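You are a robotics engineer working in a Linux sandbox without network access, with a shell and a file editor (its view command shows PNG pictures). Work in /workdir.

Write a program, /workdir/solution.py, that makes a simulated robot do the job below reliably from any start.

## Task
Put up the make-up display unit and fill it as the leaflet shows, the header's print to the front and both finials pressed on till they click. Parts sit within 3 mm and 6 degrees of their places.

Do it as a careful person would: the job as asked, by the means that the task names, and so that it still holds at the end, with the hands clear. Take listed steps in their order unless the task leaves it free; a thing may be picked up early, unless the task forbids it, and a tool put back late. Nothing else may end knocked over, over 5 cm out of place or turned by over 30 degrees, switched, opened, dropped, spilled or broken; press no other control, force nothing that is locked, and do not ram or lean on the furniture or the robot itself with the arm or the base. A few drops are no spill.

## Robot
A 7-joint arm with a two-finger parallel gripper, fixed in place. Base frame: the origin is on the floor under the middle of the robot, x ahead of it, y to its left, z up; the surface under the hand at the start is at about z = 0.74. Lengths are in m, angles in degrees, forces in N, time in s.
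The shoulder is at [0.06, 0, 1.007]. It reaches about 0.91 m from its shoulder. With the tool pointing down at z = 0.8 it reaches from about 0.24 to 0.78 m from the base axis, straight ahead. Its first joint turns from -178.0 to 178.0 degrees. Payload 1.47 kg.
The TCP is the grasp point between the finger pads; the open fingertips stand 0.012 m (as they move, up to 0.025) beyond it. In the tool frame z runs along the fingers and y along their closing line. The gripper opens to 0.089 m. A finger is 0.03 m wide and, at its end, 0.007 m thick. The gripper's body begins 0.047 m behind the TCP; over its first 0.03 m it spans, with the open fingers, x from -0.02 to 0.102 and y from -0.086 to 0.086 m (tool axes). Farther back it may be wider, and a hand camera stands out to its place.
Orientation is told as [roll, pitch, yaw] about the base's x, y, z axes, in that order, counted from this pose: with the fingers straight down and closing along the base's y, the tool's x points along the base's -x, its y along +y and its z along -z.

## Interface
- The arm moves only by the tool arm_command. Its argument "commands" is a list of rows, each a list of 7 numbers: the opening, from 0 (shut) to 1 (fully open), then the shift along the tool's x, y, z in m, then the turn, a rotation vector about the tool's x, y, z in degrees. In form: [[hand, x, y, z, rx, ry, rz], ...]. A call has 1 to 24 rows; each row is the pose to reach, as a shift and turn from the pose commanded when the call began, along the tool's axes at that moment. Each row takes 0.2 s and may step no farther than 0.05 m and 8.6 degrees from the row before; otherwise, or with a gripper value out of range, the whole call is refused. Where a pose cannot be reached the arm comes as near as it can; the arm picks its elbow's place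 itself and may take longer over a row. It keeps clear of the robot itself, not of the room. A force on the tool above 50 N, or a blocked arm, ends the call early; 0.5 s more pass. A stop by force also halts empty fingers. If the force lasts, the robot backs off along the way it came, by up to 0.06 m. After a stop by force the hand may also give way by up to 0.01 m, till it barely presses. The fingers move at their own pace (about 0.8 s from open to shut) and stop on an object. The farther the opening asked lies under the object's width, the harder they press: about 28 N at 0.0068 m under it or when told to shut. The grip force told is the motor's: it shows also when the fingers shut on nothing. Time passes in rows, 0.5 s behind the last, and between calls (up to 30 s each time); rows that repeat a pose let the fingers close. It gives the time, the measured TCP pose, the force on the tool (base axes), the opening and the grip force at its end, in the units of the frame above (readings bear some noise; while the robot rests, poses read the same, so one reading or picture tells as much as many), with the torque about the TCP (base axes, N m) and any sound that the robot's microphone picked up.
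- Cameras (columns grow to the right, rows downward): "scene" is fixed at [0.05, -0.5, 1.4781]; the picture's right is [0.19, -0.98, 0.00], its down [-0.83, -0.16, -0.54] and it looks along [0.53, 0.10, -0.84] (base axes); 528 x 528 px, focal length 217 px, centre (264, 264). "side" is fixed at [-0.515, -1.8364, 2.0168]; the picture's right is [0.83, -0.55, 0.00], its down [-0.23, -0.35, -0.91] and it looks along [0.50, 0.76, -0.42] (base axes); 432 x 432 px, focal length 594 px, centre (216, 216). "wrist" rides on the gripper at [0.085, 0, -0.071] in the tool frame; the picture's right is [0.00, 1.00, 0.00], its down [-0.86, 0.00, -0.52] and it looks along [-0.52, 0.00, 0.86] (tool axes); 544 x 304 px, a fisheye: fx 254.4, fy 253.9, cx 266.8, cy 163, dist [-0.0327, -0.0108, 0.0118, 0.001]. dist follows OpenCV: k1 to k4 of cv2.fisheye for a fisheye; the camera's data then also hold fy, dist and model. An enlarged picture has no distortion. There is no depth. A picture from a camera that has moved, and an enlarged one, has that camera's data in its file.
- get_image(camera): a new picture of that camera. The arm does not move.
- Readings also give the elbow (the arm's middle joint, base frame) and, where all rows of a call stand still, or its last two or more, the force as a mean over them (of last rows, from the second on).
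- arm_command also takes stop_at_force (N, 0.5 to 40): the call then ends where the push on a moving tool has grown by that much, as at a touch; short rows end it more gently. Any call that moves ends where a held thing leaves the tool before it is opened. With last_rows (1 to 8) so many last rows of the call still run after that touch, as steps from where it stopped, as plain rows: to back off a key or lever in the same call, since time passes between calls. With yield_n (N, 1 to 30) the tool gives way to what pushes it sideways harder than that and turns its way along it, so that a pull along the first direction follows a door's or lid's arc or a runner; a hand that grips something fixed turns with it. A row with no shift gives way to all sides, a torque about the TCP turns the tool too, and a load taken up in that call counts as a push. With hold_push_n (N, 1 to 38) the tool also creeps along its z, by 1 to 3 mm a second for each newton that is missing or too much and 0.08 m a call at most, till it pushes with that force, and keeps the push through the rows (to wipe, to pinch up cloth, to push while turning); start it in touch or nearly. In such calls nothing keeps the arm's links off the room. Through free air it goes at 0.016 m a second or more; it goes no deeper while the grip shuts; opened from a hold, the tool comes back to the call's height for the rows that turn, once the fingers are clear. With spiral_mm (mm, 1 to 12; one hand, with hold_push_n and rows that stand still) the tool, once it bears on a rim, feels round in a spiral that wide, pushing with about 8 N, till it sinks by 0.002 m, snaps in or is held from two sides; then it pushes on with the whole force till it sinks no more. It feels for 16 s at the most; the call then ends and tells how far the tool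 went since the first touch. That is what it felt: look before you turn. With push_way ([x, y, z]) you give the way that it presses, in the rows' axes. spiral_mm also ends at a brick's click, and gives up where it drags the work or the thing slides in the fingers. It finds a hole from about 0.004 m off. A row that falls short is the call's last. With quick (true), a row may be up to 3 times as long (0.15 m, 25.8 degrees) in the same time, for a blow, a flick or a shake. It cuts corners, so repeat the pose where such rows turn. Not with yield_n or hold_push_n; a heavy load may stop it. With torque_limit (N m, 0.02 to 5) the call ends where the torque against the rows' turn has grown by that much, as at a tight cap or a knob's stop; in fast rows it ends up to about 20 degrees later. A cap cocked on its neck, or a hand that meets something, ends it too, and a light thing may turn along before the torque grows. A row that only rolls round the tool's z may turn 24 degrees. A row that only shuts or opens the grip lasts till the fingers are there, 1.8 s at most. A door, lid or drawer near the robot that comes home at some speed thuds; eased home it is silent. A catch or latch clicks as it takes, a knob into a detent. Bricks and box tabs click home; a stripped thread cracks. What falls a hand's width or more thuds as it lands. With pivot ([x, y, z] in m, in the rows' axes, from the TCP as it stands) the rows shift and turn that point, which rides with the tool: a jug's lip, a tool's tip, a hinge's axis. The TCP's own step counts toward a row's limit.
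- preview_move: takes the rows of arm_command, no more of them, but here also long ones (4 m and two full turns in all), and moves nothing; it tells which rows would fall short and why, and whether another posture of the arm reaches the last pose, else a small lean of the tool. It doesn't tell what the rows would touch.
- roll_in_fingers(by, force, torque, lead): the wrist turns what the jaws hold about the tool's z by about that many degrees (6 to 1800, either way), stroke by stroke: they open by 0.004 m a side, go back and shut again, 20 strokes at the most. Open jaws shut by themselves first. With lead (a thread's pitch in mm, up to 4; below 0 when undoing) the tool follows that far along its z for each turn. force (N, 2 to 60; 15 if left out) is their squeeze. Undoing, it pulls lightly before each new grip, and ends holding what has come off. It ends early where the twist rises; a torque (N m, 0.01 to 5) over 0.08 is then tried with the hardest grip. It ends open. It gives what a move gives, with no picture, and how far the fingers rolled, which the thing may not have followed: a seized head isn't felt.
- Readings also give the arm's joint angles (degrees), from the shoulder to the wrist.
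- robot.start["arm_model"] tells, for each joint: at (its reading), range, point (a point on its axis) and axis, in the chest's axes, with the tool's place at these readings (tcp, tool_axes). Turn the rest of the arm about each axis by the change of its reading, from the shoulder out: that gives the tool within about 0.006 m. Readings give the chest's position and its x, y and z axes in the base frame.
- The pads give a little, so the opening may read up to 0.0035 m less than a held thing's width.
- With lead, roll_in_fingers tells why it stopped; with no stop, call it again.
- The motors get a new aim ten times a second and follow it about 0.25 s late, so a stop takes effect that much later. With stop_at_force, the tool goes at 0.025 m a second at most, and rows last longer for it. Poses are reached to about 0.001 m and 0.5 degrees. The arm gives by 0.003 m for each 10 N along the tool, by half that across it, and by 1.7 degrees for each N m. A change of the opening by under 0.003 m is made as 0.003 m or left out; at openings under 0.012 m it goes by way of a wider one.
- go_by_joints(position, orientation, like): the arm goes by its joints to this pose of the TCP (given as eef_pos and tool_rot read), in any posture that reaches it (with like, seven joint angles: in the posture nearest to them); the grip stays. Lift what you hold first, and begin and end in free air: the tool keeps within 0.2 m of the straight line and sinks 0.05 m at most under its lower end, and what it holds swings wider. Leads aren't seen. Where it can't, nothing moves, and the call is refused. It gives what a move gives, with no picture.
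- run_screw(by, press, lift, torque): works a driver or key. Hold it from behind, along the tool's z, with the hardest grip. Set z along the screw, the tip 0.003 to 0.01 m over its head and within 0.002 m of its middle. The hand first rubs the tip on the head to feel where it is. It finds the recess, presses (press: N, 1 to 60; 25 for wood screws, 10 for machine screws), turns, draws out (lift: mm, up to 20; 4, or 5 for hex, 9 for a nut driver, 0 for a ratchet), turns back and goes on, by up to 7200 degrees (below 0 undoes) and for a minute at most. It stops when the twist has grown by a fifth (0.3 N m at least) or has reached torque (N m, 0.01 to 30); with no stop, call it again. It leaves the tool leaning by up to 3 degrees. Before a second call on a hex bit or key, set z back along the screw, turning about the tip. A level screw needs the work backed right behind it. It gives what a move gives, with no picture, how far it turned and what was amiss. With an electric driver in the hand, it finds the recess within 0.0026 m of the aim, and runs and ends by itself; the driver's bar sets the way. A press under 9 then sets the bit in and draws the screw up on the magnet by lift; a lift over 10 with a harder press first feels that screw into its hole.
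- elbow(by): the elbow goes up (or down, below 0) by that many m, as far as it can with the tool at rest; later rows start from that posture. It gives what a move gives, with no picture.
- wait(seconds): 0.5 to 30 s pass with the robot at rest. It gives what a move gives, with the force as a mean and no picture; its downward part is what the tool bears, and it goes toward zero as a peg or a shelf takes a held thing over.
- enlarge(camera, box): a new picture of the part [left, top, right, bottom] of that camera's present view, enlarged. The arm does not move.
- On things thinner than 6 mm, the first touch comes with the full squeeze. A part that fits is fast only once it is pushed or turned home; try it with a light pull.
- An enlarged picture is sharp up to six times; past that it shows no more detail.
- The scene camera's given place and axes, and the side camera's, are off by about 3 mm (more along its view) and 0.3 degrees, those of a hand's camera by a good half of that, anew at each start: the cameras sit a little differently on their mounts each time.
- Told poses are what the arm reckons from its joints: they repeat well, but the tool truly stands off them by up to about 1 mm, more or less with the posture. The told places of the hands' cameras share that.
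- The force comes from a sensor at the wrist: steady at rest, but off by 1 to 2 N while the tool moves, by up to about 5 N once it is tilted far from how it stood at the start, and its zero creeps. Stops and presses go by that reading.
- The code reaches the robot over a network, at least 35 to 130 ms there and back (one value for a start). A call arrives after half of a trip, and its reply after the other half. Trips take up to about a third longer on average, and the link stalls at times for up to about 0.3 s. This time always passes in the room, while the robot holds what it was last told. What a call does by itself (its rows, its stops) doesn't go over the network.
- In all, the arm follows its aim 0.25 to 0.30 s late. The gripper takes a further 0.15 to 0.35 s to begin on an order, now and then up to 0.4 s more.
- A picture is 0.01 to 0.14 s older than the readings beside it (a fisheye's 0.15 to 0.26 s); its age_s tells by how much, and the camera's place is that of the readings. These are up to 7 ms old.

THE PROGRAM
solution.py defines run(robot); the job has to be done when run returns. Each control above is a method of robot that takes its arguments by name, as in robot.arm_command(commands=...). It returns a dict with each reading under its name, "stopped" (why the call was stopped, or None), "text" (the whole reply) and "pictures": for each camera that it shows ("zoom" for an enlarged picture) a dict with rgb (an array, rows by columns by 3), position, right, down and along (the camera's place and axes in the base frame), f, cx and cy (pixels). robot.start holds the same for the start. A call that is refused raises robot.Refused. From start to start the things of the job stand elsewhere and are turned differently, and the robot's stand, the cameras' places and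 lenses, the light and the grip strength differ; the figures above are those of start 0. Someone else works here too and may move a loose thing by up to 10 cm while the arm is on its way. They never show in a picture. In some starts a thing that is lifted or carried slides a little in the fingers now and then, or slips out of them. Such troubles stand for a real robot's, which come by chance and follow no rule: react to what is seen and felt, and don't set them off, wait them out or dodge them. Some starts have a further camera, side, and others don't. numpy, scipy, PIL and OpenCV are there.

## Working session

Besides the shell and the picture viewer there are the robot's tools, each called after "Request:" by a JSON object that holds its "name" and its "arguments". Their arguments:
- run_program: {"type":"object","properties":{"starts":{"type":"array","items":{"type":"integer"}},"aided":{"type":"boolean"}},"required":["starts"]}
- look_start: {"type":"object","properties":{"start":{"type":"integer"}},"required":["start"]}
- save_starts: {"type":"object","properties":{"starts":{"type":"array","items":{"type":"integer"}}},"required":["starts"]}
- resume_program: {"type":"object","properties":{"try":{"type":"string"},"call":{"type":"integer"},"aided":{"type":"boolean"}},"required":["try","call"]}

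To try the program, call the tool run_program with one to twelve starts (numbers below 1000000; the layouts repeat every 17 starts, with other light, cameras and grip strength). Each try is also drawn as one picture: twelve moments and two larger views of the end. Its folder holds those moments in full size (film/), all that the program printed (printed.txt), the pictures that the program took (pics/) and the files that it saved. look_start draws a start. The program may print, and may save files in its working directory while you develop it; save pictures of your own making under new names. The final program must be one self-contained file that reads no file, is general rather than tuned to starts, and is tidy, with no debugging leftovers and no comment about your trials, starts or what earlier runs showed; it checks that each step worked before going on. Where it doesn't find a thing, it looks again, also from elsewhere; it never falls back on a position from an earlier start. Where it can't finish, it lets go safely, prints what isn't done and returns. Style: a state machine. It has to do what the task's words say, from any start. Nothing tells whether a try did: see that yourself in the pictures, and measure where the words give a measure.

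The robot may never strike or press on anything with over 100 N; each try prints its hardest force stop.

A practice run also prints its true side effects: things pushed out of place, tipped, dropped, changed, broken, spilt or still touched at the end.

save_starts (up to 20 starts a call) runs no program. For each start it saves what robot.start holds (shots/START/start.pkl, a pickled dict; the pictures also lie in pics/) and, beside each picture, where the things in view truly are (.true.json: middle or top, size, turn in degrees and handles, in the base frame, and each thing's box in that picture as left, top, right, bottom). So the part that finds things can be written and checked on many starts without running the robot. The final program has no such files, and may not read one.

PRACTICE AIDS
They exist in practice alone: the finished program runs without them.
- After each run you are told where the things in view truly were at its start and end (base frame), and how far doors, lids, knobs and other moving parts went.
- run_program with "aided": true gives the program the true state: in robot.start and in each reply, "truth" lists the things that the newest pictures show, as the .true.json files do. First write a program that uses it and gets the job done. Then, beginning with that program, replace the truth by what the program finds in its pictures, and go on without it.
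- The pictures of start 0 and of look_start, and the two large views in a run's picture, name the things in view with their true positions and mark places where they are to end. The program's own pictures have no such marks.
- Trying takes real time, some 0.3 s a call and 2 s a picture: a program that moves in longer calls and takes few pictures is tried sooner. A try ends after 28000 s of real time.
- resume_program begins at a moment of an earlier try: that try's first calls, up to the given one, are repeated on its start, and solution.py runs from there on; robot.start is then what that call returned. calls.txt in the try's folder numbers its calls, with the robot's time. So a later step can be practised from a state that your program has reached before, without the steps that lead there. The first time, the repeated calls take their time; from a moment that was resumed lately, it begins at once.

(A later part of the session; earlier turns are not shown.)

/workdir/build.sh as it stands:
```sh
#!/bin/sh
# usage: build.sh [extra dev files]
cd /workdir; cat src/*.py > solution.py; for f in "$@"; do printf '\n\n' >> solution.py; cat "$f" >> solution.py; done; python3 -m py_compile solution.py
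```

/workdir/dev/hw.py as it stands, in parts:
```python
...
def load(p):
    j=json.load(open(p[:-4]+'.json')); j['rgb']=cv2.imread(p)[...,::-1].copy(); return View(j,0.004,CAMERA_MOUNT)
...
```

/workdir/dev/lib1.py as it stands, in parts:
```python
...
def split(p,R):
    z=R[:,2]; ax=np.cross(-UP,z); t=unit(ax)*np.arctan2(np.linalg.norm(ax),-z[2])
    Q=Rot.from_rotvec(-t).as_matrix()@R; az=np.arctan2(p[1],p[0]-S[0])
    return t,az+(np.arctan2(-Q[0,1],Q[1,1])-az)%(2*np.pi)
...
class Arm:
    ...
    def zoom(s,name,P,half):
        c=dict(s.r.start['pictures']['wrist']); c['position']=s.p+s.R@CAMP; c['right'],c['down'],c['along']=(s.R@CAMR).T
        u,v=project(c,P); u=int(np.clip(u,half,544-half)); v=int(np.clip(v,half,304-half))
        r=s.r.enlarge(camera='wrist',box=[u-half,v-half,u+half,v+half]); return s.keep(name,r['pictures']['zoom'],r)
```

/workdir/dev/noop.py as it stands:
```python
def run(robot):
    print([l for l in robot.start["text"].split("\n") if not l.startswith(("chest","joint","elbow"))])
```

View /workdir/v/at266.png

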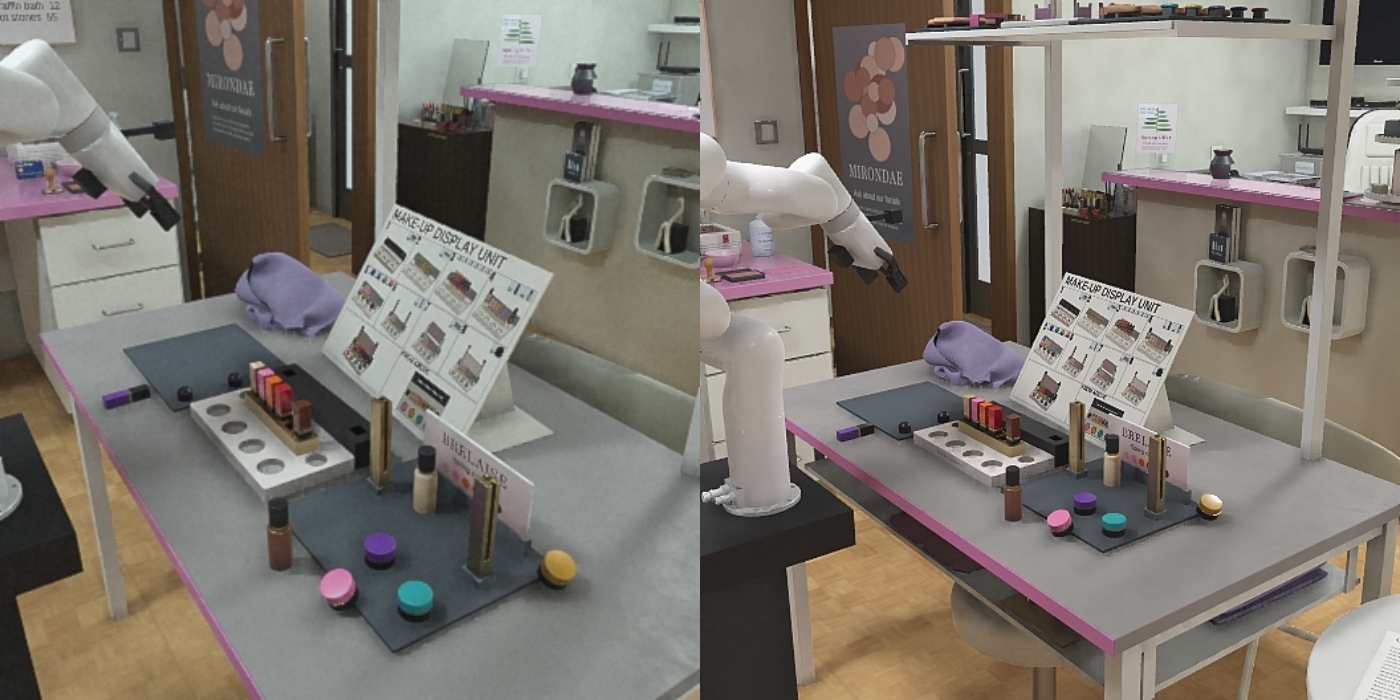

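```bash
cd /workdir && cp dev/noop.py solution.py
```

```text
(no output)
```

Request:
{"name": "resume_program", "arguments": {"try": "045_start1033", "call": 258}}

```text
start 1033: the program ran to its end; ended at 373 s after 0 calls; force stops 0; side effects: tester lip4 is still touched; picture: runs/055_start1033/film.png
truly, at the start (base frame, m): tester unit base middle [0.482, -0.07, 0.763], turned -90.0 degrees; lipstick rail middle [0.529, 0.227, 0.764], turned 1.0 degrees; beige tester lipstick middle [0.58, 0.103, 0.785], turned -39.0 degrees; pink tester lipstick middle [0.376, 0.242, 0.785], turned 10.0 degrees; orange tester lipstick middle [0.422, 0.369, 0.777], turned 100.0 degrees; red tester lipstick middle [0.541, 0.108, 0.785], turned 147.0 degrees; purple tester lipstick middle [0.317, 0.164, 0.749], turned 4.0 degrees; brown tester lipstick middle [0.635, 0.162, 0.749], turned 10.0 degrees; pink shadow pot middle [0.379, -0.404, 0.758], turned 87.0 degrees; gold shadow pot middle [0.602, -0.507, 0.758], turned -153.0 degrees; teal shadow pot middle [0.436, -0.463, 0.76], turned -91.0 degrees; purple shadow pot middle [0.449, -0.379, 0.76], turned 163.0 degrees; light foundation bottle middle [0.554, -0.327, 0.792], turned 5.0 degrees; dark foundation bottle middle [0.353, -0.314, 0.784], turned -163.0 degrees; grooved post middle [0.528, -0.262, 0.818], turned -91.0 degrees; grooved post middle [0.526, -0.462, 0.818], turned -91.0 degrees
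truly, at the end (base frame, m): tester unit base middle [0.482, -0.07, 0.763], turned -90.0 degrees; lipstick rail middle [0.478, -0.071, 0.769], turned -90.0 degrees; beige tester lipstick middle [0.479, -0.001, 0.798], turned -1.0 degrees; pink tester lipstick middle [0.479, -0.029, 0.798], turned -90.0 degrees; orange tester lipstick middle [0.478, -0.057, 0.798], turned 179.0 degrees; red tester lipstick middle [0.479, -0.085, 0.798], turned 90.0 degrees; purple tester lipstick middle [0.436, 0.23, 0.766], turned -1.0 degrees; brown tester lipstick middle [0.479, -0.141, 0.798], turned 90.0 degrees; pink shadow pot middle [0.379, -0.404, 0.758], turned 87.0 degrees; gold shadow pot middle [0.602, -0.507, 0.758], turned -153.0 degrees; teal shadow pot middle [0.436, -0.463, 0.76], turned -91.0 degrees; purple shadow pot middle [0.449, -0.379, 0.76], turned 163.0 degrees; light foundation bottle middle [0.554, -0.327, 0.792], turned 5.0 degrees; dark foundation bottle middle [0.353, -0.314, 0.784], turned -163.0 degrees; grooved post middle [0.528, -0.262, 0.818], turned -91.0 degrees; grooved post middle [0.526, -0.462, 0.818], turned -91.0 degrees
['t: 373.1', 'eef_pos: [0.4327, 0.2351, 0.7864]', 'tool_rot: [-0.4, -15.0, 121.9]', 'wrist_force: [0.0, -0.2, 0.1]', 'mean force: [0.04, -0.2, 0.08]', 'moment: [0.02, 0.01, 0.0]', 'gripper_width: 0.0188', 'gripper_force: 27.6']
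```

Request:
{"name": "resume_program", "arguments": {"try": "045_start1033", "call": 257}}

```text
start 1033: the program ran to its end; ended at 372 s after 0 calls; force stops 0; side effects: tester lip4 is still touched; picture: runs/056_start1033/film.png
truly, at the start (base frame, m): tester unit base middle [0.482, -0.07, 0.763], turned -90.0 degrees; lipstick rail middle [0.529, 0.227, 0.764], turned 1.0 degrees; beige tester lipstick middle [0.58, 0.103, 0.785], turned -39.0 degrees; pink tester lipstick middle [0.376, 0.242, 0.785], turned 10.0 degrees; orange tester lipstick middle [0.422, 0.369, 0.777], turned 100.0 degrees; red tester lipstick middle [0.541, 0.108, 0.785], turned 147.0 degrees; purple tester lipstick middle [0.317, 0.164, 0.749], turned 4.0 degrees; brown tester lipstick middle [0.635, 0.162, 0.749], turned 10.0 degrees; pink shadow pot middle [0.379, -0.404, 0.758], turned 87.0 degrees; gold shadow pot middle [0.602, -0.507, 0.758], turned -153.0 degrees; teal shadow pot middle [0.436, -0.463, 0.76], turned -91.0 degrees; purple shadow pot middle [0.449, -0.379, 0.76], turned 163.0 degrees; light foundation bottle middle [0.554, -0.327, 0.792], turned 5.0 degrees; dark foundation bottle middle [0.353, -0.314, 0.784], turned -163.0 degrees; grooved post middle [0.528, -0.262, 0.818], turned -91.0 degrees; grooved post middle [0.526, -0.462, 0.818], turned -91.0 degrees
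truly, at the end (base frame, m): tester unit base middle [0.482, -0.07, 0.763], turned -90.0 degrees; lipstick rail middle [0.478, -0.071, 0.769], turned -90.0 degrees; beige tester lipstick middle [0.479, -0.001, 0.798], turned -1.0 degrees; pink tester lipstick middle [0.479, -0.029, 0.798], turned -90.0 degrees; orange tester lipstick middle [0.478, -0.057, 0.798], turned 179.0 degrees; red tester lipstick middle [0.479, -0.085, 0.798], turned 90.0 degrees; purple tester lipstick middle [0.436, 0.23, 0.766], turned -1.0 degrees; brown tester lipstick middle [0.479, -0.141, 0.798], turned 90.0 degrees; pink shadow pot middle [0.379, -0.404, 0.758], turned 87.0 degrees; gold shadow pot middle [0.602, -0.507, 0.758], turned -153.0 degrees; teal shadow pot middle [0.436, -0.463, 0.76], turned -91.0 degrees; purple shadow pot middle [0.449, -0.379, 0.76], turned 163.0 degrees; light foundation bottle middle [0.554, -0.327, 0.792], turned 5.0 degrees; dark foundation bottle middle [0.353, -0.314, 0.784], turned -163.0 degrees; grooved post middle [0.528, -0.262, 0.818], turned -91.0 degrees; grooved post middle [0.526, -0.462, 0.818], turned -91.0 degrees
['t: 372.3', 'eef_pos: [0.4326, 0.2352, 0.7861]', 'tool_rot: [-0.4, -15.0, 121.9]', 'wrist_force: [-0.1, -0.1, -0.1]', 'moment: [0.02, -0.01, 0.0]', 'gripper_width: 0.0188', 'gripper_force: 27.5']
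```

```bash
cd /workdir && cp dev/final_b.py solution.py; ls runs/045_start1033/pics | grep -E "^(24[0-9]|25[0-9]|26[0-9])_.*png"; python3 -c "
import cv2,numpy as np,glob
fs=[f for f in sorted(glob.glob('runs/045_start1033/pics/*zoom.png')) if 244<=int(f.split('/')[-1][:3])<=268]
print(fs)
cv2.imwrite('v/sd1033.png',np.hstack([cv2.resize(cv2.imread(f),(380,380)) for f in fs]))"
```

```text
244_wrist.png
245_zoom.png
251_zoom.png
256_wrist.png
257_zoom.png
264_wrist.png
265_zoom.png
269_zoom.png
['runs/045_start1033/pics/245_zoom.png', 'runs/045_start1033/pics/251_zoom.png', 'runs/045_start1033/pics/257_zoom.png', 'runs/045_start1033/pics/265_zoom.png']
```

View /workdir/v/sd1033.png

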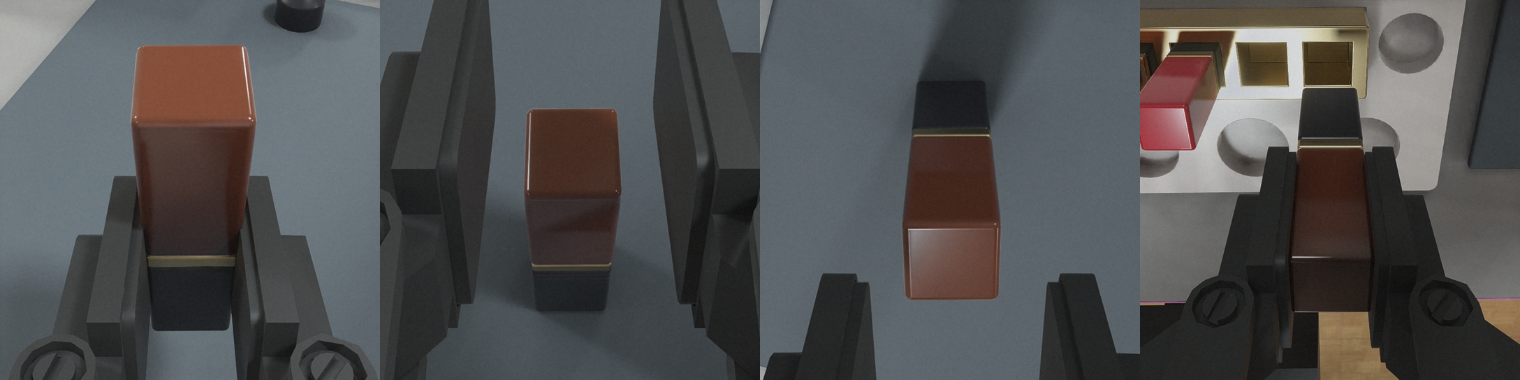

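```bash
cd /workdir && cat dev/callpics.py; python3 - <<'EOF'
import cv2,numpy as np,glob,json
d='runs/045_start1033'
calls=[l.split() for l in open(d+'/calls.txt')]
piccalls=[int(c[0]) for c in calls if c[-1] in('get_image','enlarge')]
fs=[f for f in sorted(glob.glob(d+'/pics/*.png'),key=lambda f:int(f.split('/')[-1].split('_')[0])) if not f.split('/')[-1].startswith('000')]
print(len(piccalls),len(fs))
ims=[]
for c,f in zip(piccalls,fs):
    if 244<=c<=262:
        j=json.load(open(f[:-4]+'.json')); print(c,f,j.get('position'),j.get('along'))
        im=cv2.imread(f); ims.append(cv2.resize(im,(int(im.shape[1]*380/im.shape[0]),380)))
cv2.imwrite('v/sd1033.png',np.hstack(ims[2:]))
EOF
```

```text
"""callpics.py RUN: maps picture calls to their files"""
import sys,glob,os,json,numpy as np
def table(run):
    r='/workdir/runs/'+run
    calls=[(int(l.split()[0]),float(l.split()[1]),l.split()[3]) for l in open(r+'/calls.txt') if l.split()[3] in('get_image','enlarge')]
    fs=sorted([f for f in glob.glob(r+'/pics/*.png') if not os.path.basename(f).startswith('000_')],key=lambda f:int(os.path.basename(f).split('_')[0]))
    return calls,fs
if __name__=='__main__':
    c,f=table(sys.argv[1]); print(len(c),len(f)); print(f[:5]); print(json.load(open(f[-1][:-4]+'.json')))
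266 266
244 runs/045_start1033/pics/275_wrist.png [0.4133, 0.1686, 0.9194] [-0.7222, -0.0324, -0.6909]
245 runs/045_start1033/pics/276_zoom.png [0.4133, 0.1685, 0.9194] [-0.7222, -0.0322, -0.6909]
247 runs/045_start1033/pics/278_zoom.png [0.4117, 0.1701, 0.8595] [-0.7285, -0.0476, -0.6834]
254 runs/045_start1033/pics/286_wrist.png [0.4854, 0.1495, 0.8611] [-0.3833, 0.613, -0.6909]
255 runs/045_start1033/pics/287_zoom.png [0.4854, 0.1495, 0.8611] [-0.3833, 0.6129, -0.6909]
261 runs/045_start1033/pics/293_zoom.png [0.4117, 0.1677, 0.8605] [-0.7236, -0.0329, -0.6895]
```

View /workdir/v/sd1033.png

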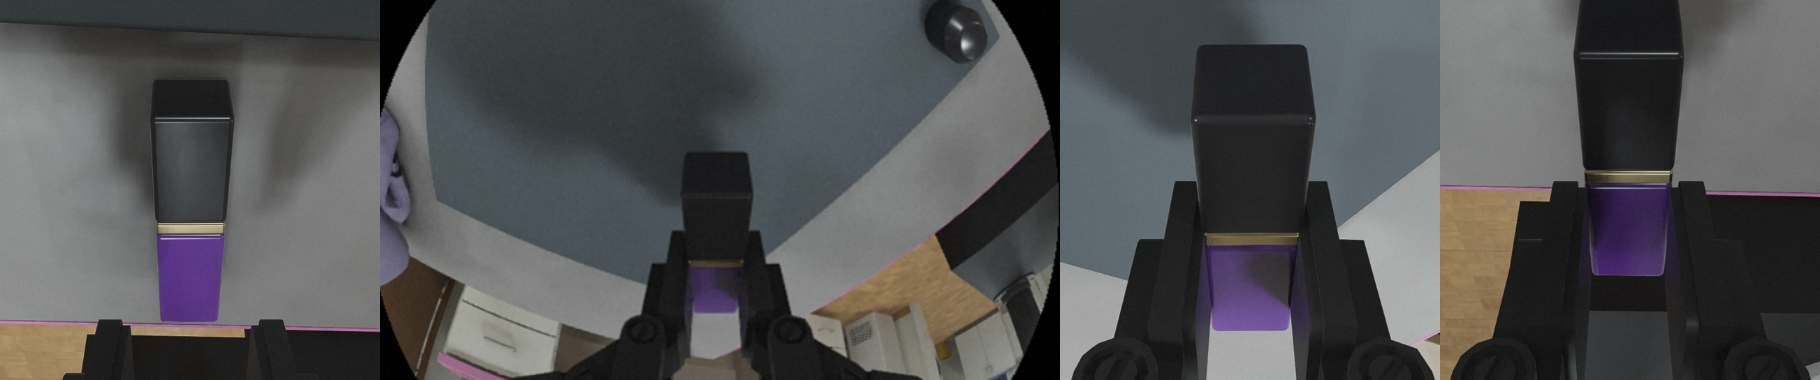

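```bash
cd /workdir && ./build.sh && cmp solution.py dev/final_b.py && echo "clean build in place"; grep -n -i -E "open\(|pickle|truth|imwrite|debug|trial|earlier|start [0-9]|TODO" solution.py; head -30 solution.py; python3 -m pyflakes solution.py 2>&1 | head
```

```text
clean build in place
885:        trials = (pose(middle + steps[..., :3]) @ turn(steps[..., 3:].reshape(-1, 3)).reshape(-1, tries, 4, 4)
887:        trials[..., 2, 3] += np.maximum(TABLE_Z - lowest(shape, trials), 0)
888:        trials = trials if free else rested(shape, trials, scene)
889:        scores = mean_colour(thing, trials, colours)
890:        frames = trials[np.arange(len(frames)), scores.argmax(1)]
"""Puts up the make-up display unit and fills it as the leaflet shows.

Every thing on the table has a shape model. Things are found by colour in
several pictures of the wrist camera and placed exactly by fitting the model's
edges. Grasps and routes are planned against those models, and a state machine
takes the parts through the leaflet's steps, checking each one by eye.
"""
from collections import Counter, namedtuple
from copy import copy
from enum import Enum, auto
from functools import cached_property, lru_cache
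from itertools import product

import cv2
import numpy as np
from scipy import ndimage
from scipy.spatial.transform import Rotation

# ------------------------------------------------------------------ geometry
# Poses are 4 x 4 matrices, lengths are in m, angles in degrees.

MM = 0.001
X, Y, Z = np.eye(3)


def unit(v):
    v = np.asarray(v, float)
    return v / np.maximum(np.linalg.norm(v, axis=-1, keepdims=True), 1e-12)


python3.13: No module named pyflakes
```

Request:
{"name": "run_program", "arguments": {"starts": [20411,31577,42803,53919,64250,75386,86492]}}

```text
start 20411: the program ran to its end; ended at 1035 s after 740 calls; force stops 0; side effects: none; picture: runs/057_start20411/film.png
truly, at the start (base frame, m): tester unit base middle [0.489, -0.071, 0.763], turned -88.0 degrees; lipstick rail middle [0.378, 0.278, 0.764], turned -96.0 degrees; beige tester lipstick middle [0.431, 0.185, 0.785], turned 70.0 degrees; pink tester lipstick middle [0.61, 0.369, 0.777], turned 99.0 degrees; orange tester lipstick middle [0.551, 0.226, 0.785], turned 91.0 degrees; red tester lipstick middle [0.469, 0.41, 0.749], turned 74.0 degrees; purple tester lipstick middle [0.653, 0.208, 0.749], turned -74.0 degrees; brown tester lipstick middle [0.596, 0.262, 0.785], turned -62.0 degrees; pink shadow pot middle [0.384, -0.454, 0.76], turned 75.0 degrees; gold shadow pot middle [0.418, -0.242, 0.76], turned -179.0 degrees; teal shadow pot middle [0.336, -0.375, 0.752], turned 53.0 degrees; purple shadow pot middle [0.485, -0.397, 0.76], turned -2.0 degrees; light foundation bottle middle [0.314, -0.293, 0.754], turned -90.0 degrees; dark foundation bottle middle [0.478, -0.318, 0.792], turned -74.0 degrees; grooved post middle [0.507, -0.26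, 0.818], turned -90.0 degrees; grooved post middle [0.507, -0.46, 0.818], turned -90.0 degrees
truly, at the end (base frame, m): tester unit base middle [0.489, -0.071, 0.763], turned -88.0 degrees; lipstick rail middle [0.485, -0.072, 0.769], turned 93.0 degrees; beige tester lipstick middle [0.483, -0.002, 0.798], turned 3.0 degrees; pink tester lipstick middle [0.484, -0.03, 0.798], turned -87.0 degrees; orange tester lipstick middle [0.484, -0.059, 0.798], turned 92.0 degrees; red tester lipstick middle [0.486, -0.086, 0.798], turned 92.0 degrees; purple tester lipstick middle [0.487, -0.114, 0.798], turned -87.0 degrees; brown tester lipstick middle [0.489, -0.142, 0.798], turned -87.0 degrees; pink shadow pot middle [0.423, 0.016, 0.766], turned 135.0 degrees; gold shadow pot middle [0.425, -0.044, 0.766], turned -113.0 degrees; teal shadow pot middle [0.426, -0.104, 0.766], turned -37.0 degrees; purple shadow pot middle [0.429, -0.164, 0.766], turned 99.0 degrees; light foundation bottle middle [0.481, 0.038, 0.797], turned -130.0 degrees; dark foundation bottle middle [0.49, -0.181, 0.797], turned -79.0 degrees; grooved post middle [0.553, 0.036, 0.823], turned -88.0 degrees; grooved post middle [0.561, -0.174, 0.823], turned -87.0 degrees
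carry: the arm didn't get where it should (stopped in row 9: the held thing left the tool; the commanded pose is now the measured one)
carry: the arm didn't get where it should (stopped in row 8: the held thing left the tool; the commanded pose is now the measured one)
approach: the right finial isn't where it was
grasp: the hand met something on its way down to the orange lipstick
The display unit is up and filled.

start 31577: the program ran to its end; ended at 917 s after 630 calls; force stops 0; side effects: none; picture: runs/057_start31577/film.png
truly, at the start (base frame, m): tester unit base middle [0.632, -0.02, 0.763], turned -90.0 degrees; lipstick rail middle [0.551, 0.308, 0.764], turned -94.0 degrees; beige tester lipstick middle [0.798, 0.328, 0.754], turned -101.0 degrees; pink tester lipstick middle [0.465, 0.426, 0.749], turned 152.0 degrees; orange tester lipstick middle [0.464, 0.296, 0.749], turned -95.0 degrees; red tester lipstick middle [0.665, 0.228, 0.785], turned 58.0 degrees; purple tester lipstick middle [0.732, 0.231, 0.785], turned -174.0 degrees; brown tester lipstick middle [0.618, 0.255, 0.785], turned 133.0 degrees; pink shadow pot middle [0.492, -0.33, 0.752], turned -37.0 degrees; gold shadow pot middle [0.567, -0.208, 0.76], turned -90.0 degrees; teal shadow pot middle [0.526, -0.4, 0.76], turned -12.0 degrees; purple shadow pot middle [0.567, -0.276, 0.76], turned -90.0 degrees; light foundation bottle middle [0.593, -0.352, 0.792], turned -98.0 degrees; dark foundation bottle middle [0.658, -0.306, 0.792], turned 105.0 degrees; grooved post middle [0.657, -0.21, 0.818], turned -90.0 degrees; grooved post middle [0.657, -0.41, 0.818], turned -90.0 degrees
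truly, at the end (base frame, m): tester unit base middle [0.632, -0.02, 0.763], turned -90.0 degrees; lipstick rail middle [0.628, -0.02, 0.769], turned 90.0 degrees; beige tester lipstick middle [0.628, 0.05, 0.798], turned 179.0 degrees; pink tester lipstick middle [0.628, 0.022, 0.798], turned 90.0 degrees; orange tester lipstick middle [0.628, -0.006, 0.798], turned -91.0 degrees; red tester lipstick middle [0.628, -0.034, 0.798], turned 0.0 degrees; purple tester lipstick middle [0.628, -0.061, 0.798], turned -90.0 degrees; brown tester lipstick middle [0.628, -0.09, 0.798], turned 0.0 degrees; pink shadow pot middle [0.569, 0.07, 0.766], turned 5.0 degrees; gold shadow pot middle [0.568, 0.01, 0.766], turned -61.0 degrees; teal shadow pot middle [0.569, -0.051, 0.766], turned 36.0 degrees; purple shadow pot middle [0.569, -0.11, 0.766], turned -65.0 degrees; light foundation bottle middle [0.627, 0.09, 0.797], turned 7.0 degrees; dark foundation bottle middle [0.628, -0.129, 0.797], turned 64.0 degrees; grooved post middle [0.7, 0.085, 0.823], turned -90.0 degrees; grooved post middle [0.7, -0.125, 0.823], turned -90.0 degrees
approach: the orange lipstick isn't where it was
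carry: the brown lipstick isn't where it was
The display unit is up and filled.

start 42803: the program ran to its end; ended at 745 s after 515 calls; force stops 0; side effects: none; picture: runs/057_start42803/film.png
truly, at the start (base frame, m): tester unit base middle [0.532, -0.12, 0.763], turned -90.0 degrees; lipstick rail middle [0.562, 0.312, 0.764], turned -48.0 degrees; beige tester lipstick middle [0.696, 0.057, 0.749], turned 21.0 degrees; pink tester lipstick middle [0.533, 0.163, 0.785], turned 115.0 degrees; orange tester lipstick middle [0.569, 0.117, 0.785], turned 134.0 degrees; red tester lipstick middle [0.658, 0.121, 0.785], turned -128.0 degrees; purple tester lipstick middle [0.476, 0.134, 0.785], turned -50.0 degrees; brown tester lipstick middle [0.661, 0.196, 0.785], turned 34.0 degrees; pink shadow pot middle [0.403, -0.324, 0.757], turned -22.0 degrees; gold shadow pot middle [0.463, -0.529, 0.76], turned 90.0 degrees; teal shadow pot middle [0.391, -0.506, 0.752], turned 109.0 degrees; purple shadow pot middle [0.498, -0.362, 0.76], turned 175.0 degrees; light foundation bottle middle [0.465, -0.435, 0.792], turned 28.0 degrees; dark foundation bottle middle [0.401, -0.381, 0.784], turned -136.0 degrees; grooved post middle [0.557, -0.31, 0.818], turned -90.0 degrees; grooved post middle [0.557, -0.51, 0.818], turned -90.0 degrees
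truly, at the end (base frame, m): tester unit base middle [0.532, -0.12, 0.763], turned -90.0 degrees; lipstick rail middle [0.528, -0.121, 0.769], turned -90.0 degrees; beige tester lipstick middle [0.527, -0.051, 0.798], turned -91.0 degrees; pink tester lipstick middle [0.528, -0.079, 0.798], turned 90.0 degrees; orange tester lipstick middle [0.529, -0.106, 0.798], turned 0.0 degrees; red tester lipstick middle [0.528, -0.135, 0.798], turned 90.0 degrees; purple tester lipstick middle [0.528, -0.163, 0.798], turned -180.0 degrees; brown tester lipstick middle [0.529, -0.191, 0.798], turned -90.0 degrees; pink shadow pot middle [0.469, -0.03, 0.766], turned -37.0 degrees; gold shadow pot middle [0.468, -0.09, 0.766], turned 143.0 degrees; teal shadow pot middle [0.469, -0.15, 0.766], turned 20.0 degrees; purple shadow pot middle [0.468, -0.21, 0.766], turned 132.0 degrees; light foundation bottle middle [0.528, -0.01, 0.797], turned 5.0 degrees; dark foundation bottle middle [0.528, -0.23, 0.797], turned -174.0 degrees; grooved post middle [0.6, -0.015, 0.823], turned -90.0 degrees; grooved post middle [0.6, -0.225, 0.823], turned -90.0 degrees
The display unit is up and filled.

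start 53919: the program ran to its end; ended at 869 s after 627 calls; force stops 0; side effects: none; picture: runs/057_start53919/film.png
truly, at the start (base frame, m): tester unit base middle [0.482, -0.12, 0.763], turned -90.0 degrees; lipstick rail middle [0.359, 0.286, 0.764], turned 125.0 degrees; beige tester lipstick middle [0.391, 0.125, 0.785], turned 139.0 degrees; pink tester lipstick middle [0.549, 0.201, 0.785], turned -117.0 degrees; orange tester lipstick middle [0.551, 0.158, 0.785], turned -82.0 degrees; red tester lipstick middle [0.45, 0.212, 0.785], turned 124.0 degrees; purple tester lipstick middle [0.566, 0.288, 0.785], turned 138.0 degrees; brown tester lipstick middle [0.413, 0.172, 0.785], turned -63.0 degrees; pink shadow pot middle [0.38, -0.432, 0.76], turned -25.0 degrees; gold shadow pot middle [0.426, -0.309, 0.76], turned -93.0 degrees; teal shadow pot middle [0.477, -0.448, 0.76], turned -153.0 degrees; purple shadow pot middle [0.44, -0.518, 0.76], turned -106.0 degrees; light foundation bottle middle [0.315, -0.325, 0.754], turned 87.0 degrees; dark foundation bottle middle [0.527, -0.393, 0.792], turned -33.0 degrees; grooved post middle [0.515, -0.315, 0.818], turned -93.0 degrees; grooved post middle [0.505, -0.515, 0.818], turned -93.0 degrees
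truly, at the end (base frame, m): tester unit base middle [0.482, -0.12, 0.763], turned -90.0 degrees; lipstick rail middle [0.479, -0.12, 0.769], turned -90.0 degrees; beige tester lipstick middle [0.479, -0.05, 0.798], turned 90.0 degrees; pink tester lipstick middle [0.479, -0.078, 0.798], turned 90.0 degrees; orange tester lipstick middle [0.479, -0.106, 0.798], turned 179.0 degrees; red tester lipstick middle [0.479, -0.134, 0.798], turned -1.0 degrees; purple tester lipstick middle [0.479, -0.162, 0.798], turned 0.0 degrees; brown tester lipstick middle [0.479, -0.19, 0.798], turned 180.0 degrees; pink shadow pot middle [0.418, -0.031, 0.766], turned -15.0 degrees; gold shadow pot middle [0.419, -0.09, 0.766], turned -50.0 degrees; teal shadow pot middle [0.419, -0.151, 0.766], turned 155.0 degrees; purple shadow pot middle [0.418, -0.211, 0.766], turned -82.0 degrees; light foundation bottle middle [0.478, -0.01, 0.797], turned 132.0 degrees; dark foundation bottle middle [0.478, -0.229, 0.797], turned -66.0 degrees; grooved post middle [0.55, -0.015, 0.823], turned -90.0 degrees; grooved post middle [0.55, -0.225, 0.823], turned -90.0 degrees
approach: the purple lipstick isn't where it was
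approach: the purple lipstick isn't where it was
approach: the light bottle isn't where it was
The display unit is up and filled.

start 64250: the program ran to its end; ended at 856 s after 561 calls; force stops 0; side effects: none; picture: runs/057_start64250/film.png
truly, at the start (base frame, m): tester unit base middle [0.582, 0.03, 0.763], turned -90.0 degrees; lipstick rail middle [0.522, 0.35, 0.764], turned -92.0 degrees; beige tester lipstick middle [0.645, 0.469, 0.777], turned -180.0 degrees; pink tester lipstick middle [0.435, 0.378, 0.749], turned -25.0 degrees; orange tester lipstick middle [0.696, 0.438, 0.785], turned -139.0 degrees; red tester lipstick middle [0.455, 0.292, 0.777], turned -89.0 degrees; purple tester lipstick middle [0.566, 0.217, 0.785], turned -86.0 degrees; brown tester lipstick middle [0.637, 0.376, 0.785], turned 16.0 degrees; pink shadow pot middle [0.479, -0.247, 0.76], turned -176.0 degrees; gold shadow pot middle [0.457, -0.146, 0.758], turned 39.0 degrees; teal shadow pot middle [0.517, -0.362, 0.76], turned -90.0 degrees; purple shadow pot middle [0.608, -0.221, 0.76], turned -110.0 degrees; light foundation bottle middle [0.548, -0.28, 0.792], turned -116.0 degrees; dark foundation bottle middle [0.412, -0.311, 0.754], turned -90.0 degrees; grooved post middle [0.607, -0.16, 0.818], turned -90.0 degrees; grooved post middle [0.607, -0.36, 0.818], turned -90.0 degrees
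truly, at the end (base frame, m): tester unit base middle [0.582, 0.03, 0.763], turned -90.0 degrees; lipstick rail middle [0.578, 0.03, 0.769], turned -90.0 degrees; beige tester lipstick middle [0.578, 0.1, 0.798], turned -180.0 degrees; pink tester lipstick middle [0.578, 0.072, 0.798], turned -180.0 degrees; orange tester lipstick middle [0.578, 0.044, 0.798], turned 178.0 degrees; red tester lipstick middle [0.578, 0.015, 0.798], turned 180.0 degrees; purple tester lipstick middle [0.578, -0.011, 0.798], turned 0.0 degrees; brown tester lipstick middle [0.578, -0.039, 0.798], turned 90.0 degrees; pink shadow pot middle [0.519, 0.12, 0.766], turned -148.0 degrees; gold shadow pot middle [0.517, 0.06, 0.766], turned 173.0 degrees; teal shadow pot middle [0.517, 0.0, 0.766], turned -45.0 degrees; purple shadow pot middle [0.518, -0.061, 0.766], turned -119.0 degrees; light foundation bottle middle [0.578, 0.141, 0.797], turned -5.0 degrees; dark foundation bottle middle [0.579, -0.081, 0.797], turned -143.0 degrees; grooved post middle [0.65, 0.135, 0.823], turned -90.0 degrees; grooved post middle [0.65, -0.076, 0.823], turned -90.0 degrees
carry: the arm didn't get where it should (stopped in row 1: the held thing left the tool; the commanded pose is now the measured one)
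The display unit is up and filled.

start 75386: the program ran to its end; ended at 775 s after 550 calls; force stops 0; side effects: none; picture: runs/057_start75386/film.png
truly, at the start (base frame, m): tester unit base middle [0.632, -0.02, 0.763], turned -90.0 degrees; lipstick rail middle [0.551, 0.308, 0.764], turned -94.0 degrees; beige tester lipstick middle [0.798, 0.328, 0.754], turned -101.0 degrees; pink tester lipstick middle [0.465, 0.426, 0.749], turned 152.0 degrees; orange tester lipstick middle [0.464, 0.296, 0.749], turned -95.0 degrees; red tester lipstick middle [0.665, 0.228, 0.785], turned 58.0 degrees; purple tester lipstick middle [0.732, 0.231, 0.785], turned -174.0 degrees; brown tester lipstick middle [0.618, 0.256, 0.785], turned 133.0 degrees; pink shadow pot middle [0.492, -0.329, 0.752], turned -36.0 degrees; gold shadow pot middle [0.567, -0.208, 0.76], turned -90.0 degrees; teal shadow pot middle [0.526, -0.4, 0.76], turned -11.0 degrees; purple shadow pot middle [0.567, -0.276, 0.76], turned -90.0 degrees; light foundation bottle middle [0.593, -0.352, 0.792], turned -98.0 degrees; dark foundation bottle middle [0.658, -0.306, 0.792], turned 105.0 degrees; grooved post middle [0.657, -0.21, 0.818], turned -90.0 degrees; grooved post middle [0.657, -0.41, 0.818], turned -90.0 degrees
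truly, at the end (base frame, m): tester unit base middle [0.632, -0.02, 0.763], turned -90.0 degrees; lipstick rail middle [0.628, -0.021, 0.769], turned 90.0 degrees; beige tester lipstick middle [0.628, 0.049, 0.798], turned 179.0 degrees; pink tester lipstick middle [0.629, 0.022, 0.798], turned 90.0 degrees; orange tester lipstick middle [0.629, -0.007, 0.798], turned -90.0 degrees; red tester lipstick middle [0.629, -0.035, 0.798], turned 0.0 degrees; purple tester lipstick middle [0.629, -0.062, 0.798], turned -90.0 degrees; brown tester lipstick middle [0.629, -0.091, 0.798], turned 0.0 degrees; pink shadow pot middle [0.569, 0.071, 0.766], turned 7.0 degrees; gold shadow pot middle [0.569, 0.01, 0.766], turned -60.0 degrees; teal shadow pot middle [0.569, -0.05, 0.766], turned 22.0 degrees; purple shadow pot middle [0.569, -0.11, 0.766], turned -61.0 degrees; light foundation bottle middle [0.629, 0.089, 0.797], turned 12.0 degrees; dark foundation bottle middle [0.629, -0.13, 0.797], turned 53.0 degrees; grooved post middle [0.7, 0.085, 0.823], turned -90.0 degrees; grooved post middle [0.7, -0.125, 0.823], turned -90.0 degrees
The display unit is up and filled.

start 86492: the program ran to its end; ended at 976 s after 704 calls; force stops 0; side effects: none; picture: runs/057_start86492/film.png
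truly, at the start (base frame, m): tester unit base middle [0.482, -0.07, 0.763], turned -90.0 degrees; lipstick rail middle [0.529, 0.227, 0.764], turned 1.0 degrees; beige tester lipstick middle [0.58, 0.103, 0.785], turned -39.0 degrees; pink tester lipstick middle [0.376, 0.242, 0.785], turned 10.0 degrees; orange tester lipstick middle [0.422, 0.369, 0.777], turned 100.0 degrees; red tester lipstick middle [0.541, 0.108, 0.785], turned 147.0 degrees; purple tester lipstick middle [0.317, 0.164, 0.749], turned 4.0 degrees; brown tester lipstick middle [0.635, 0.162, 0.749], turned 10.0 degrees; pink shadow pot middle [0.379, -0.404, 0.758], turned 87.0 degrees; gold shadow pot middle [0.602, -0.507, 0.758], turned -153.0 degrees; teal shadow pot middle [0.436, -0.463, 0.76], turned -91.0 degrees; purple shadow pot middle [0.449, -0.379, 0.76], turned 163.0 degrees; light foundation bottle middle [0.554, -0.327, 0.792], turned 5.0 degrees; dark foundation bottle middle [0.353, -0.314, 0.784], turned -163.0 degrees; grooved post middle [0.528, -0.262, 0.818], turned -91.0 degrees; grooved post middle [0.526, -0.462, 0.818], turned -91.0 degrees
truly, at the end (base frame, m): tester unit base middle [0.482, -0.07, 0.763], turned -90.0 degrees; lipstick rail middle [0.479, -0.071, 0.769], turned -90.0 degrees; beige tester lipstick middle [0.479, -0.001, 0.798], turned 0.0 degrees; pink tester lipstick middle [0.479, -0.029, 0.798], turned -90.0 degrees; orange tester lipstick middle [0.478, -0.057, 0.798], turned 0.0 degrees; red tester lipstick middle [0.478, -0.085, 0.798], turned 0.0 degrees; purple tester lipstick middle [0.479, -0.113, 0.798], turned -180.0 degrees; brown tester lipstick middle [0.479, -0.141, 0.798], turned 90.0 degrees; pink shadow pot middle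 [0.418, 0.019, 0.766], turned -93.0 degrees; gold shadow pot middle [0.418, -0.041, 0.766], turned 13.0 degrees; teal shadow pot middle [0.418, -0.1, 0.766], turned -33.0 degrees; purple shadow pot middle [0.418, -0.161, 0.766], turned -172.0 degrees; light foundation bottle middle [0.478, 0.04, 0.797], turned 103.0 degrees; dark foundation bottle middle [0.478, -0.181, 0.797], turned 169.0 degrees; grooved post middle [0.55, 0.034, 0.823], turned -90.0 degrees; grooved post middle [0.55, -0.175, 0.823], turned -90.0 degrees
carry: the arm didn't get where it should (stopped in row 4: the held thing left the tool; the commanded pose is now the measured one)
grasp: the arm didn't get where it should (it fell short)
grasp: the arm didn't get where it should (it fell short)
grasp: the hand met something on its way down to the gold pot
grasp: the hand met something on its way down to the gold pot
Not in place: header, left finial, right finial
```

View /workdir/runs/057_start86492/film.png

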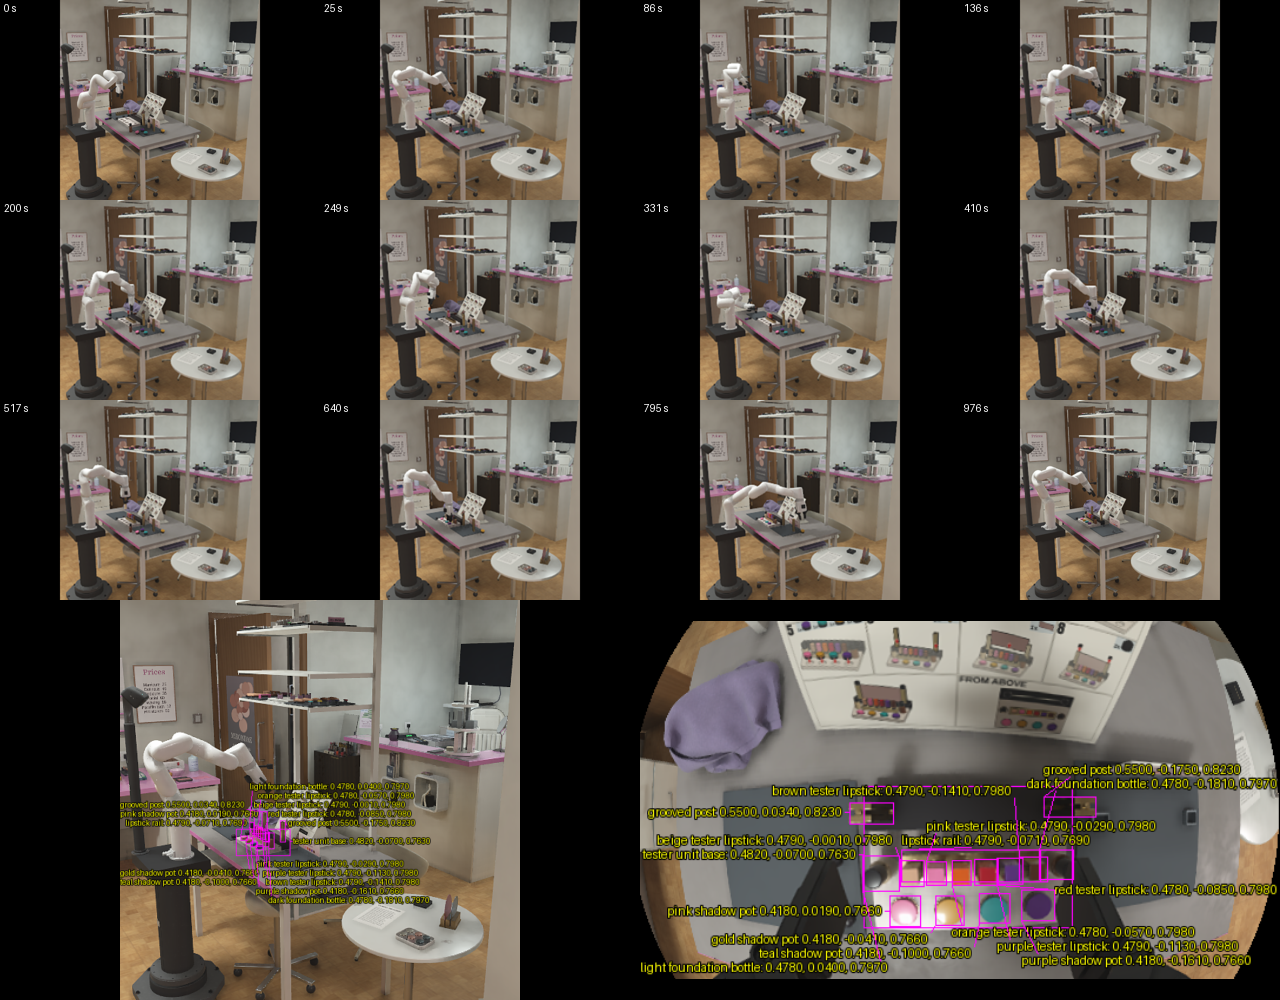

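```bash
cd /workdir; cat dev/ends2.py; python3 - <<'EOF'
d='runs/057_start86492'
calls=[l.split() for l in open(d+'/calls.txt')]
s=''
for c in calls:
    s+={'arm_command':'a','get_image':'G','enlarge':'e','go_by_joints':'J','elbow':'L'}.get(c[-1],'?')
for i in range(0,len(s),100): print(i+1,calls[i][1],' '.join(s[j:j+10] for j in range(i,i+100,10)))
EOF
```

```text
"""ends2.py GLOB: the late view (wide or close) that shows most of the unit, cropped to it"""
import sys,glob,json,os,cv2,numpy as np
ims=[]
for r in sorted(sum((glob.glob('/workdir/runs/'+g) for g in sys.argv[1:]),[])):
    fs=sorted(glob.glob(r+'/pics/*_zoom.json'),key=lambda f:int(os.path.basename(f).split('_')[0]))[-10:]
    pair=[]
    for at in ([0.42,-0.20],[0.55,-0.05]):
        f=min(fs,key=lambda f:np.linalg.norm(np.array(json.load(open(f))['position'][:2])-at))
        pair.append(cv2.resize(cv2.imread(f[:-5]+'.png')[:440,:440],(330,330),interpolation=cv2.INTER_AREA))
    im=np.hstack(pair); cv2.putText(im,os.path.basename(r),(3,325),0,0.55,(0,255,255),2); ims.append(im)
c=2; ims+=[0*ims[0]]*(-len(ims)%c)
cv2.imwrite('/workdir/v/a.png',np.vstack([np.hstack(ims[i:i+c]) for i in range(0,len(ims),c)]))
1 2.2 aJGeJGeJGe JGeJGeJGeJ GeJGeJGeJG eaeaeaeaea eaeaGeJGeJ GeJGeJGeJG eJGeJGeJGe JGeJGeJGeJ GeJGeJGeJG eJGeJGeaGe
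101 168.8 aaaaaLaGea aeaaaeaaGe aaaaaaGeaa eaaaeaGeaa aaaLaGeaae aaaaeaaGea aaaaLaGeaa eaaaeaaGea aaaaaGeaae aaaeaaGeae
201 315.2 aaaaaaGeaa aaaeaLaGea aaaaLaaaGe JGeJGeJGeJ GeJGeJGeJG eJGeJGeaGe aaaaaaGeaa eaaaeaGeae aaaaaaGeaa aaaeaaaGea
301 447.0 eaaaaaLaaG eaaaaaeaaG eaaaaaLaGe aaeaaaeaGe aaaaaaGeaa eaaeaaaeaa GeaaaaaaGe aaeaaaeaaG eaaaaaaaGe aaeaaaeaaG
401 595.3 eaaaaaaGea aeaaaeaaGe aaaaaaGeaa eaaaeaaGea eaaaaaaJGe JGeJGeJGeJ GeJGeJGeJG eJGeJGeaGe aeaaaaaaJG eJGeJGeJGe
501 720.1 JGeJGeJGeJ GeJGeJGeaG eaeaaaaGeJ GeJGeJGeJG eJGeJGeJGe JGeJGeaGea eaaaaGeJGe JGeJGeJGeJ GeJGeJGeJG eJGeaGeaea
601 843.5 aaaaaGeaaa aaeaaGeaea aaaaaGeaae aaaeaaGeaa aaaaGeaaea aaeaaGeaaa aaaGeaaeaa aeaaGeJGeJ GeJGeJGeJG eJGeJGeJGe
701 961.8 JGeJ         
```

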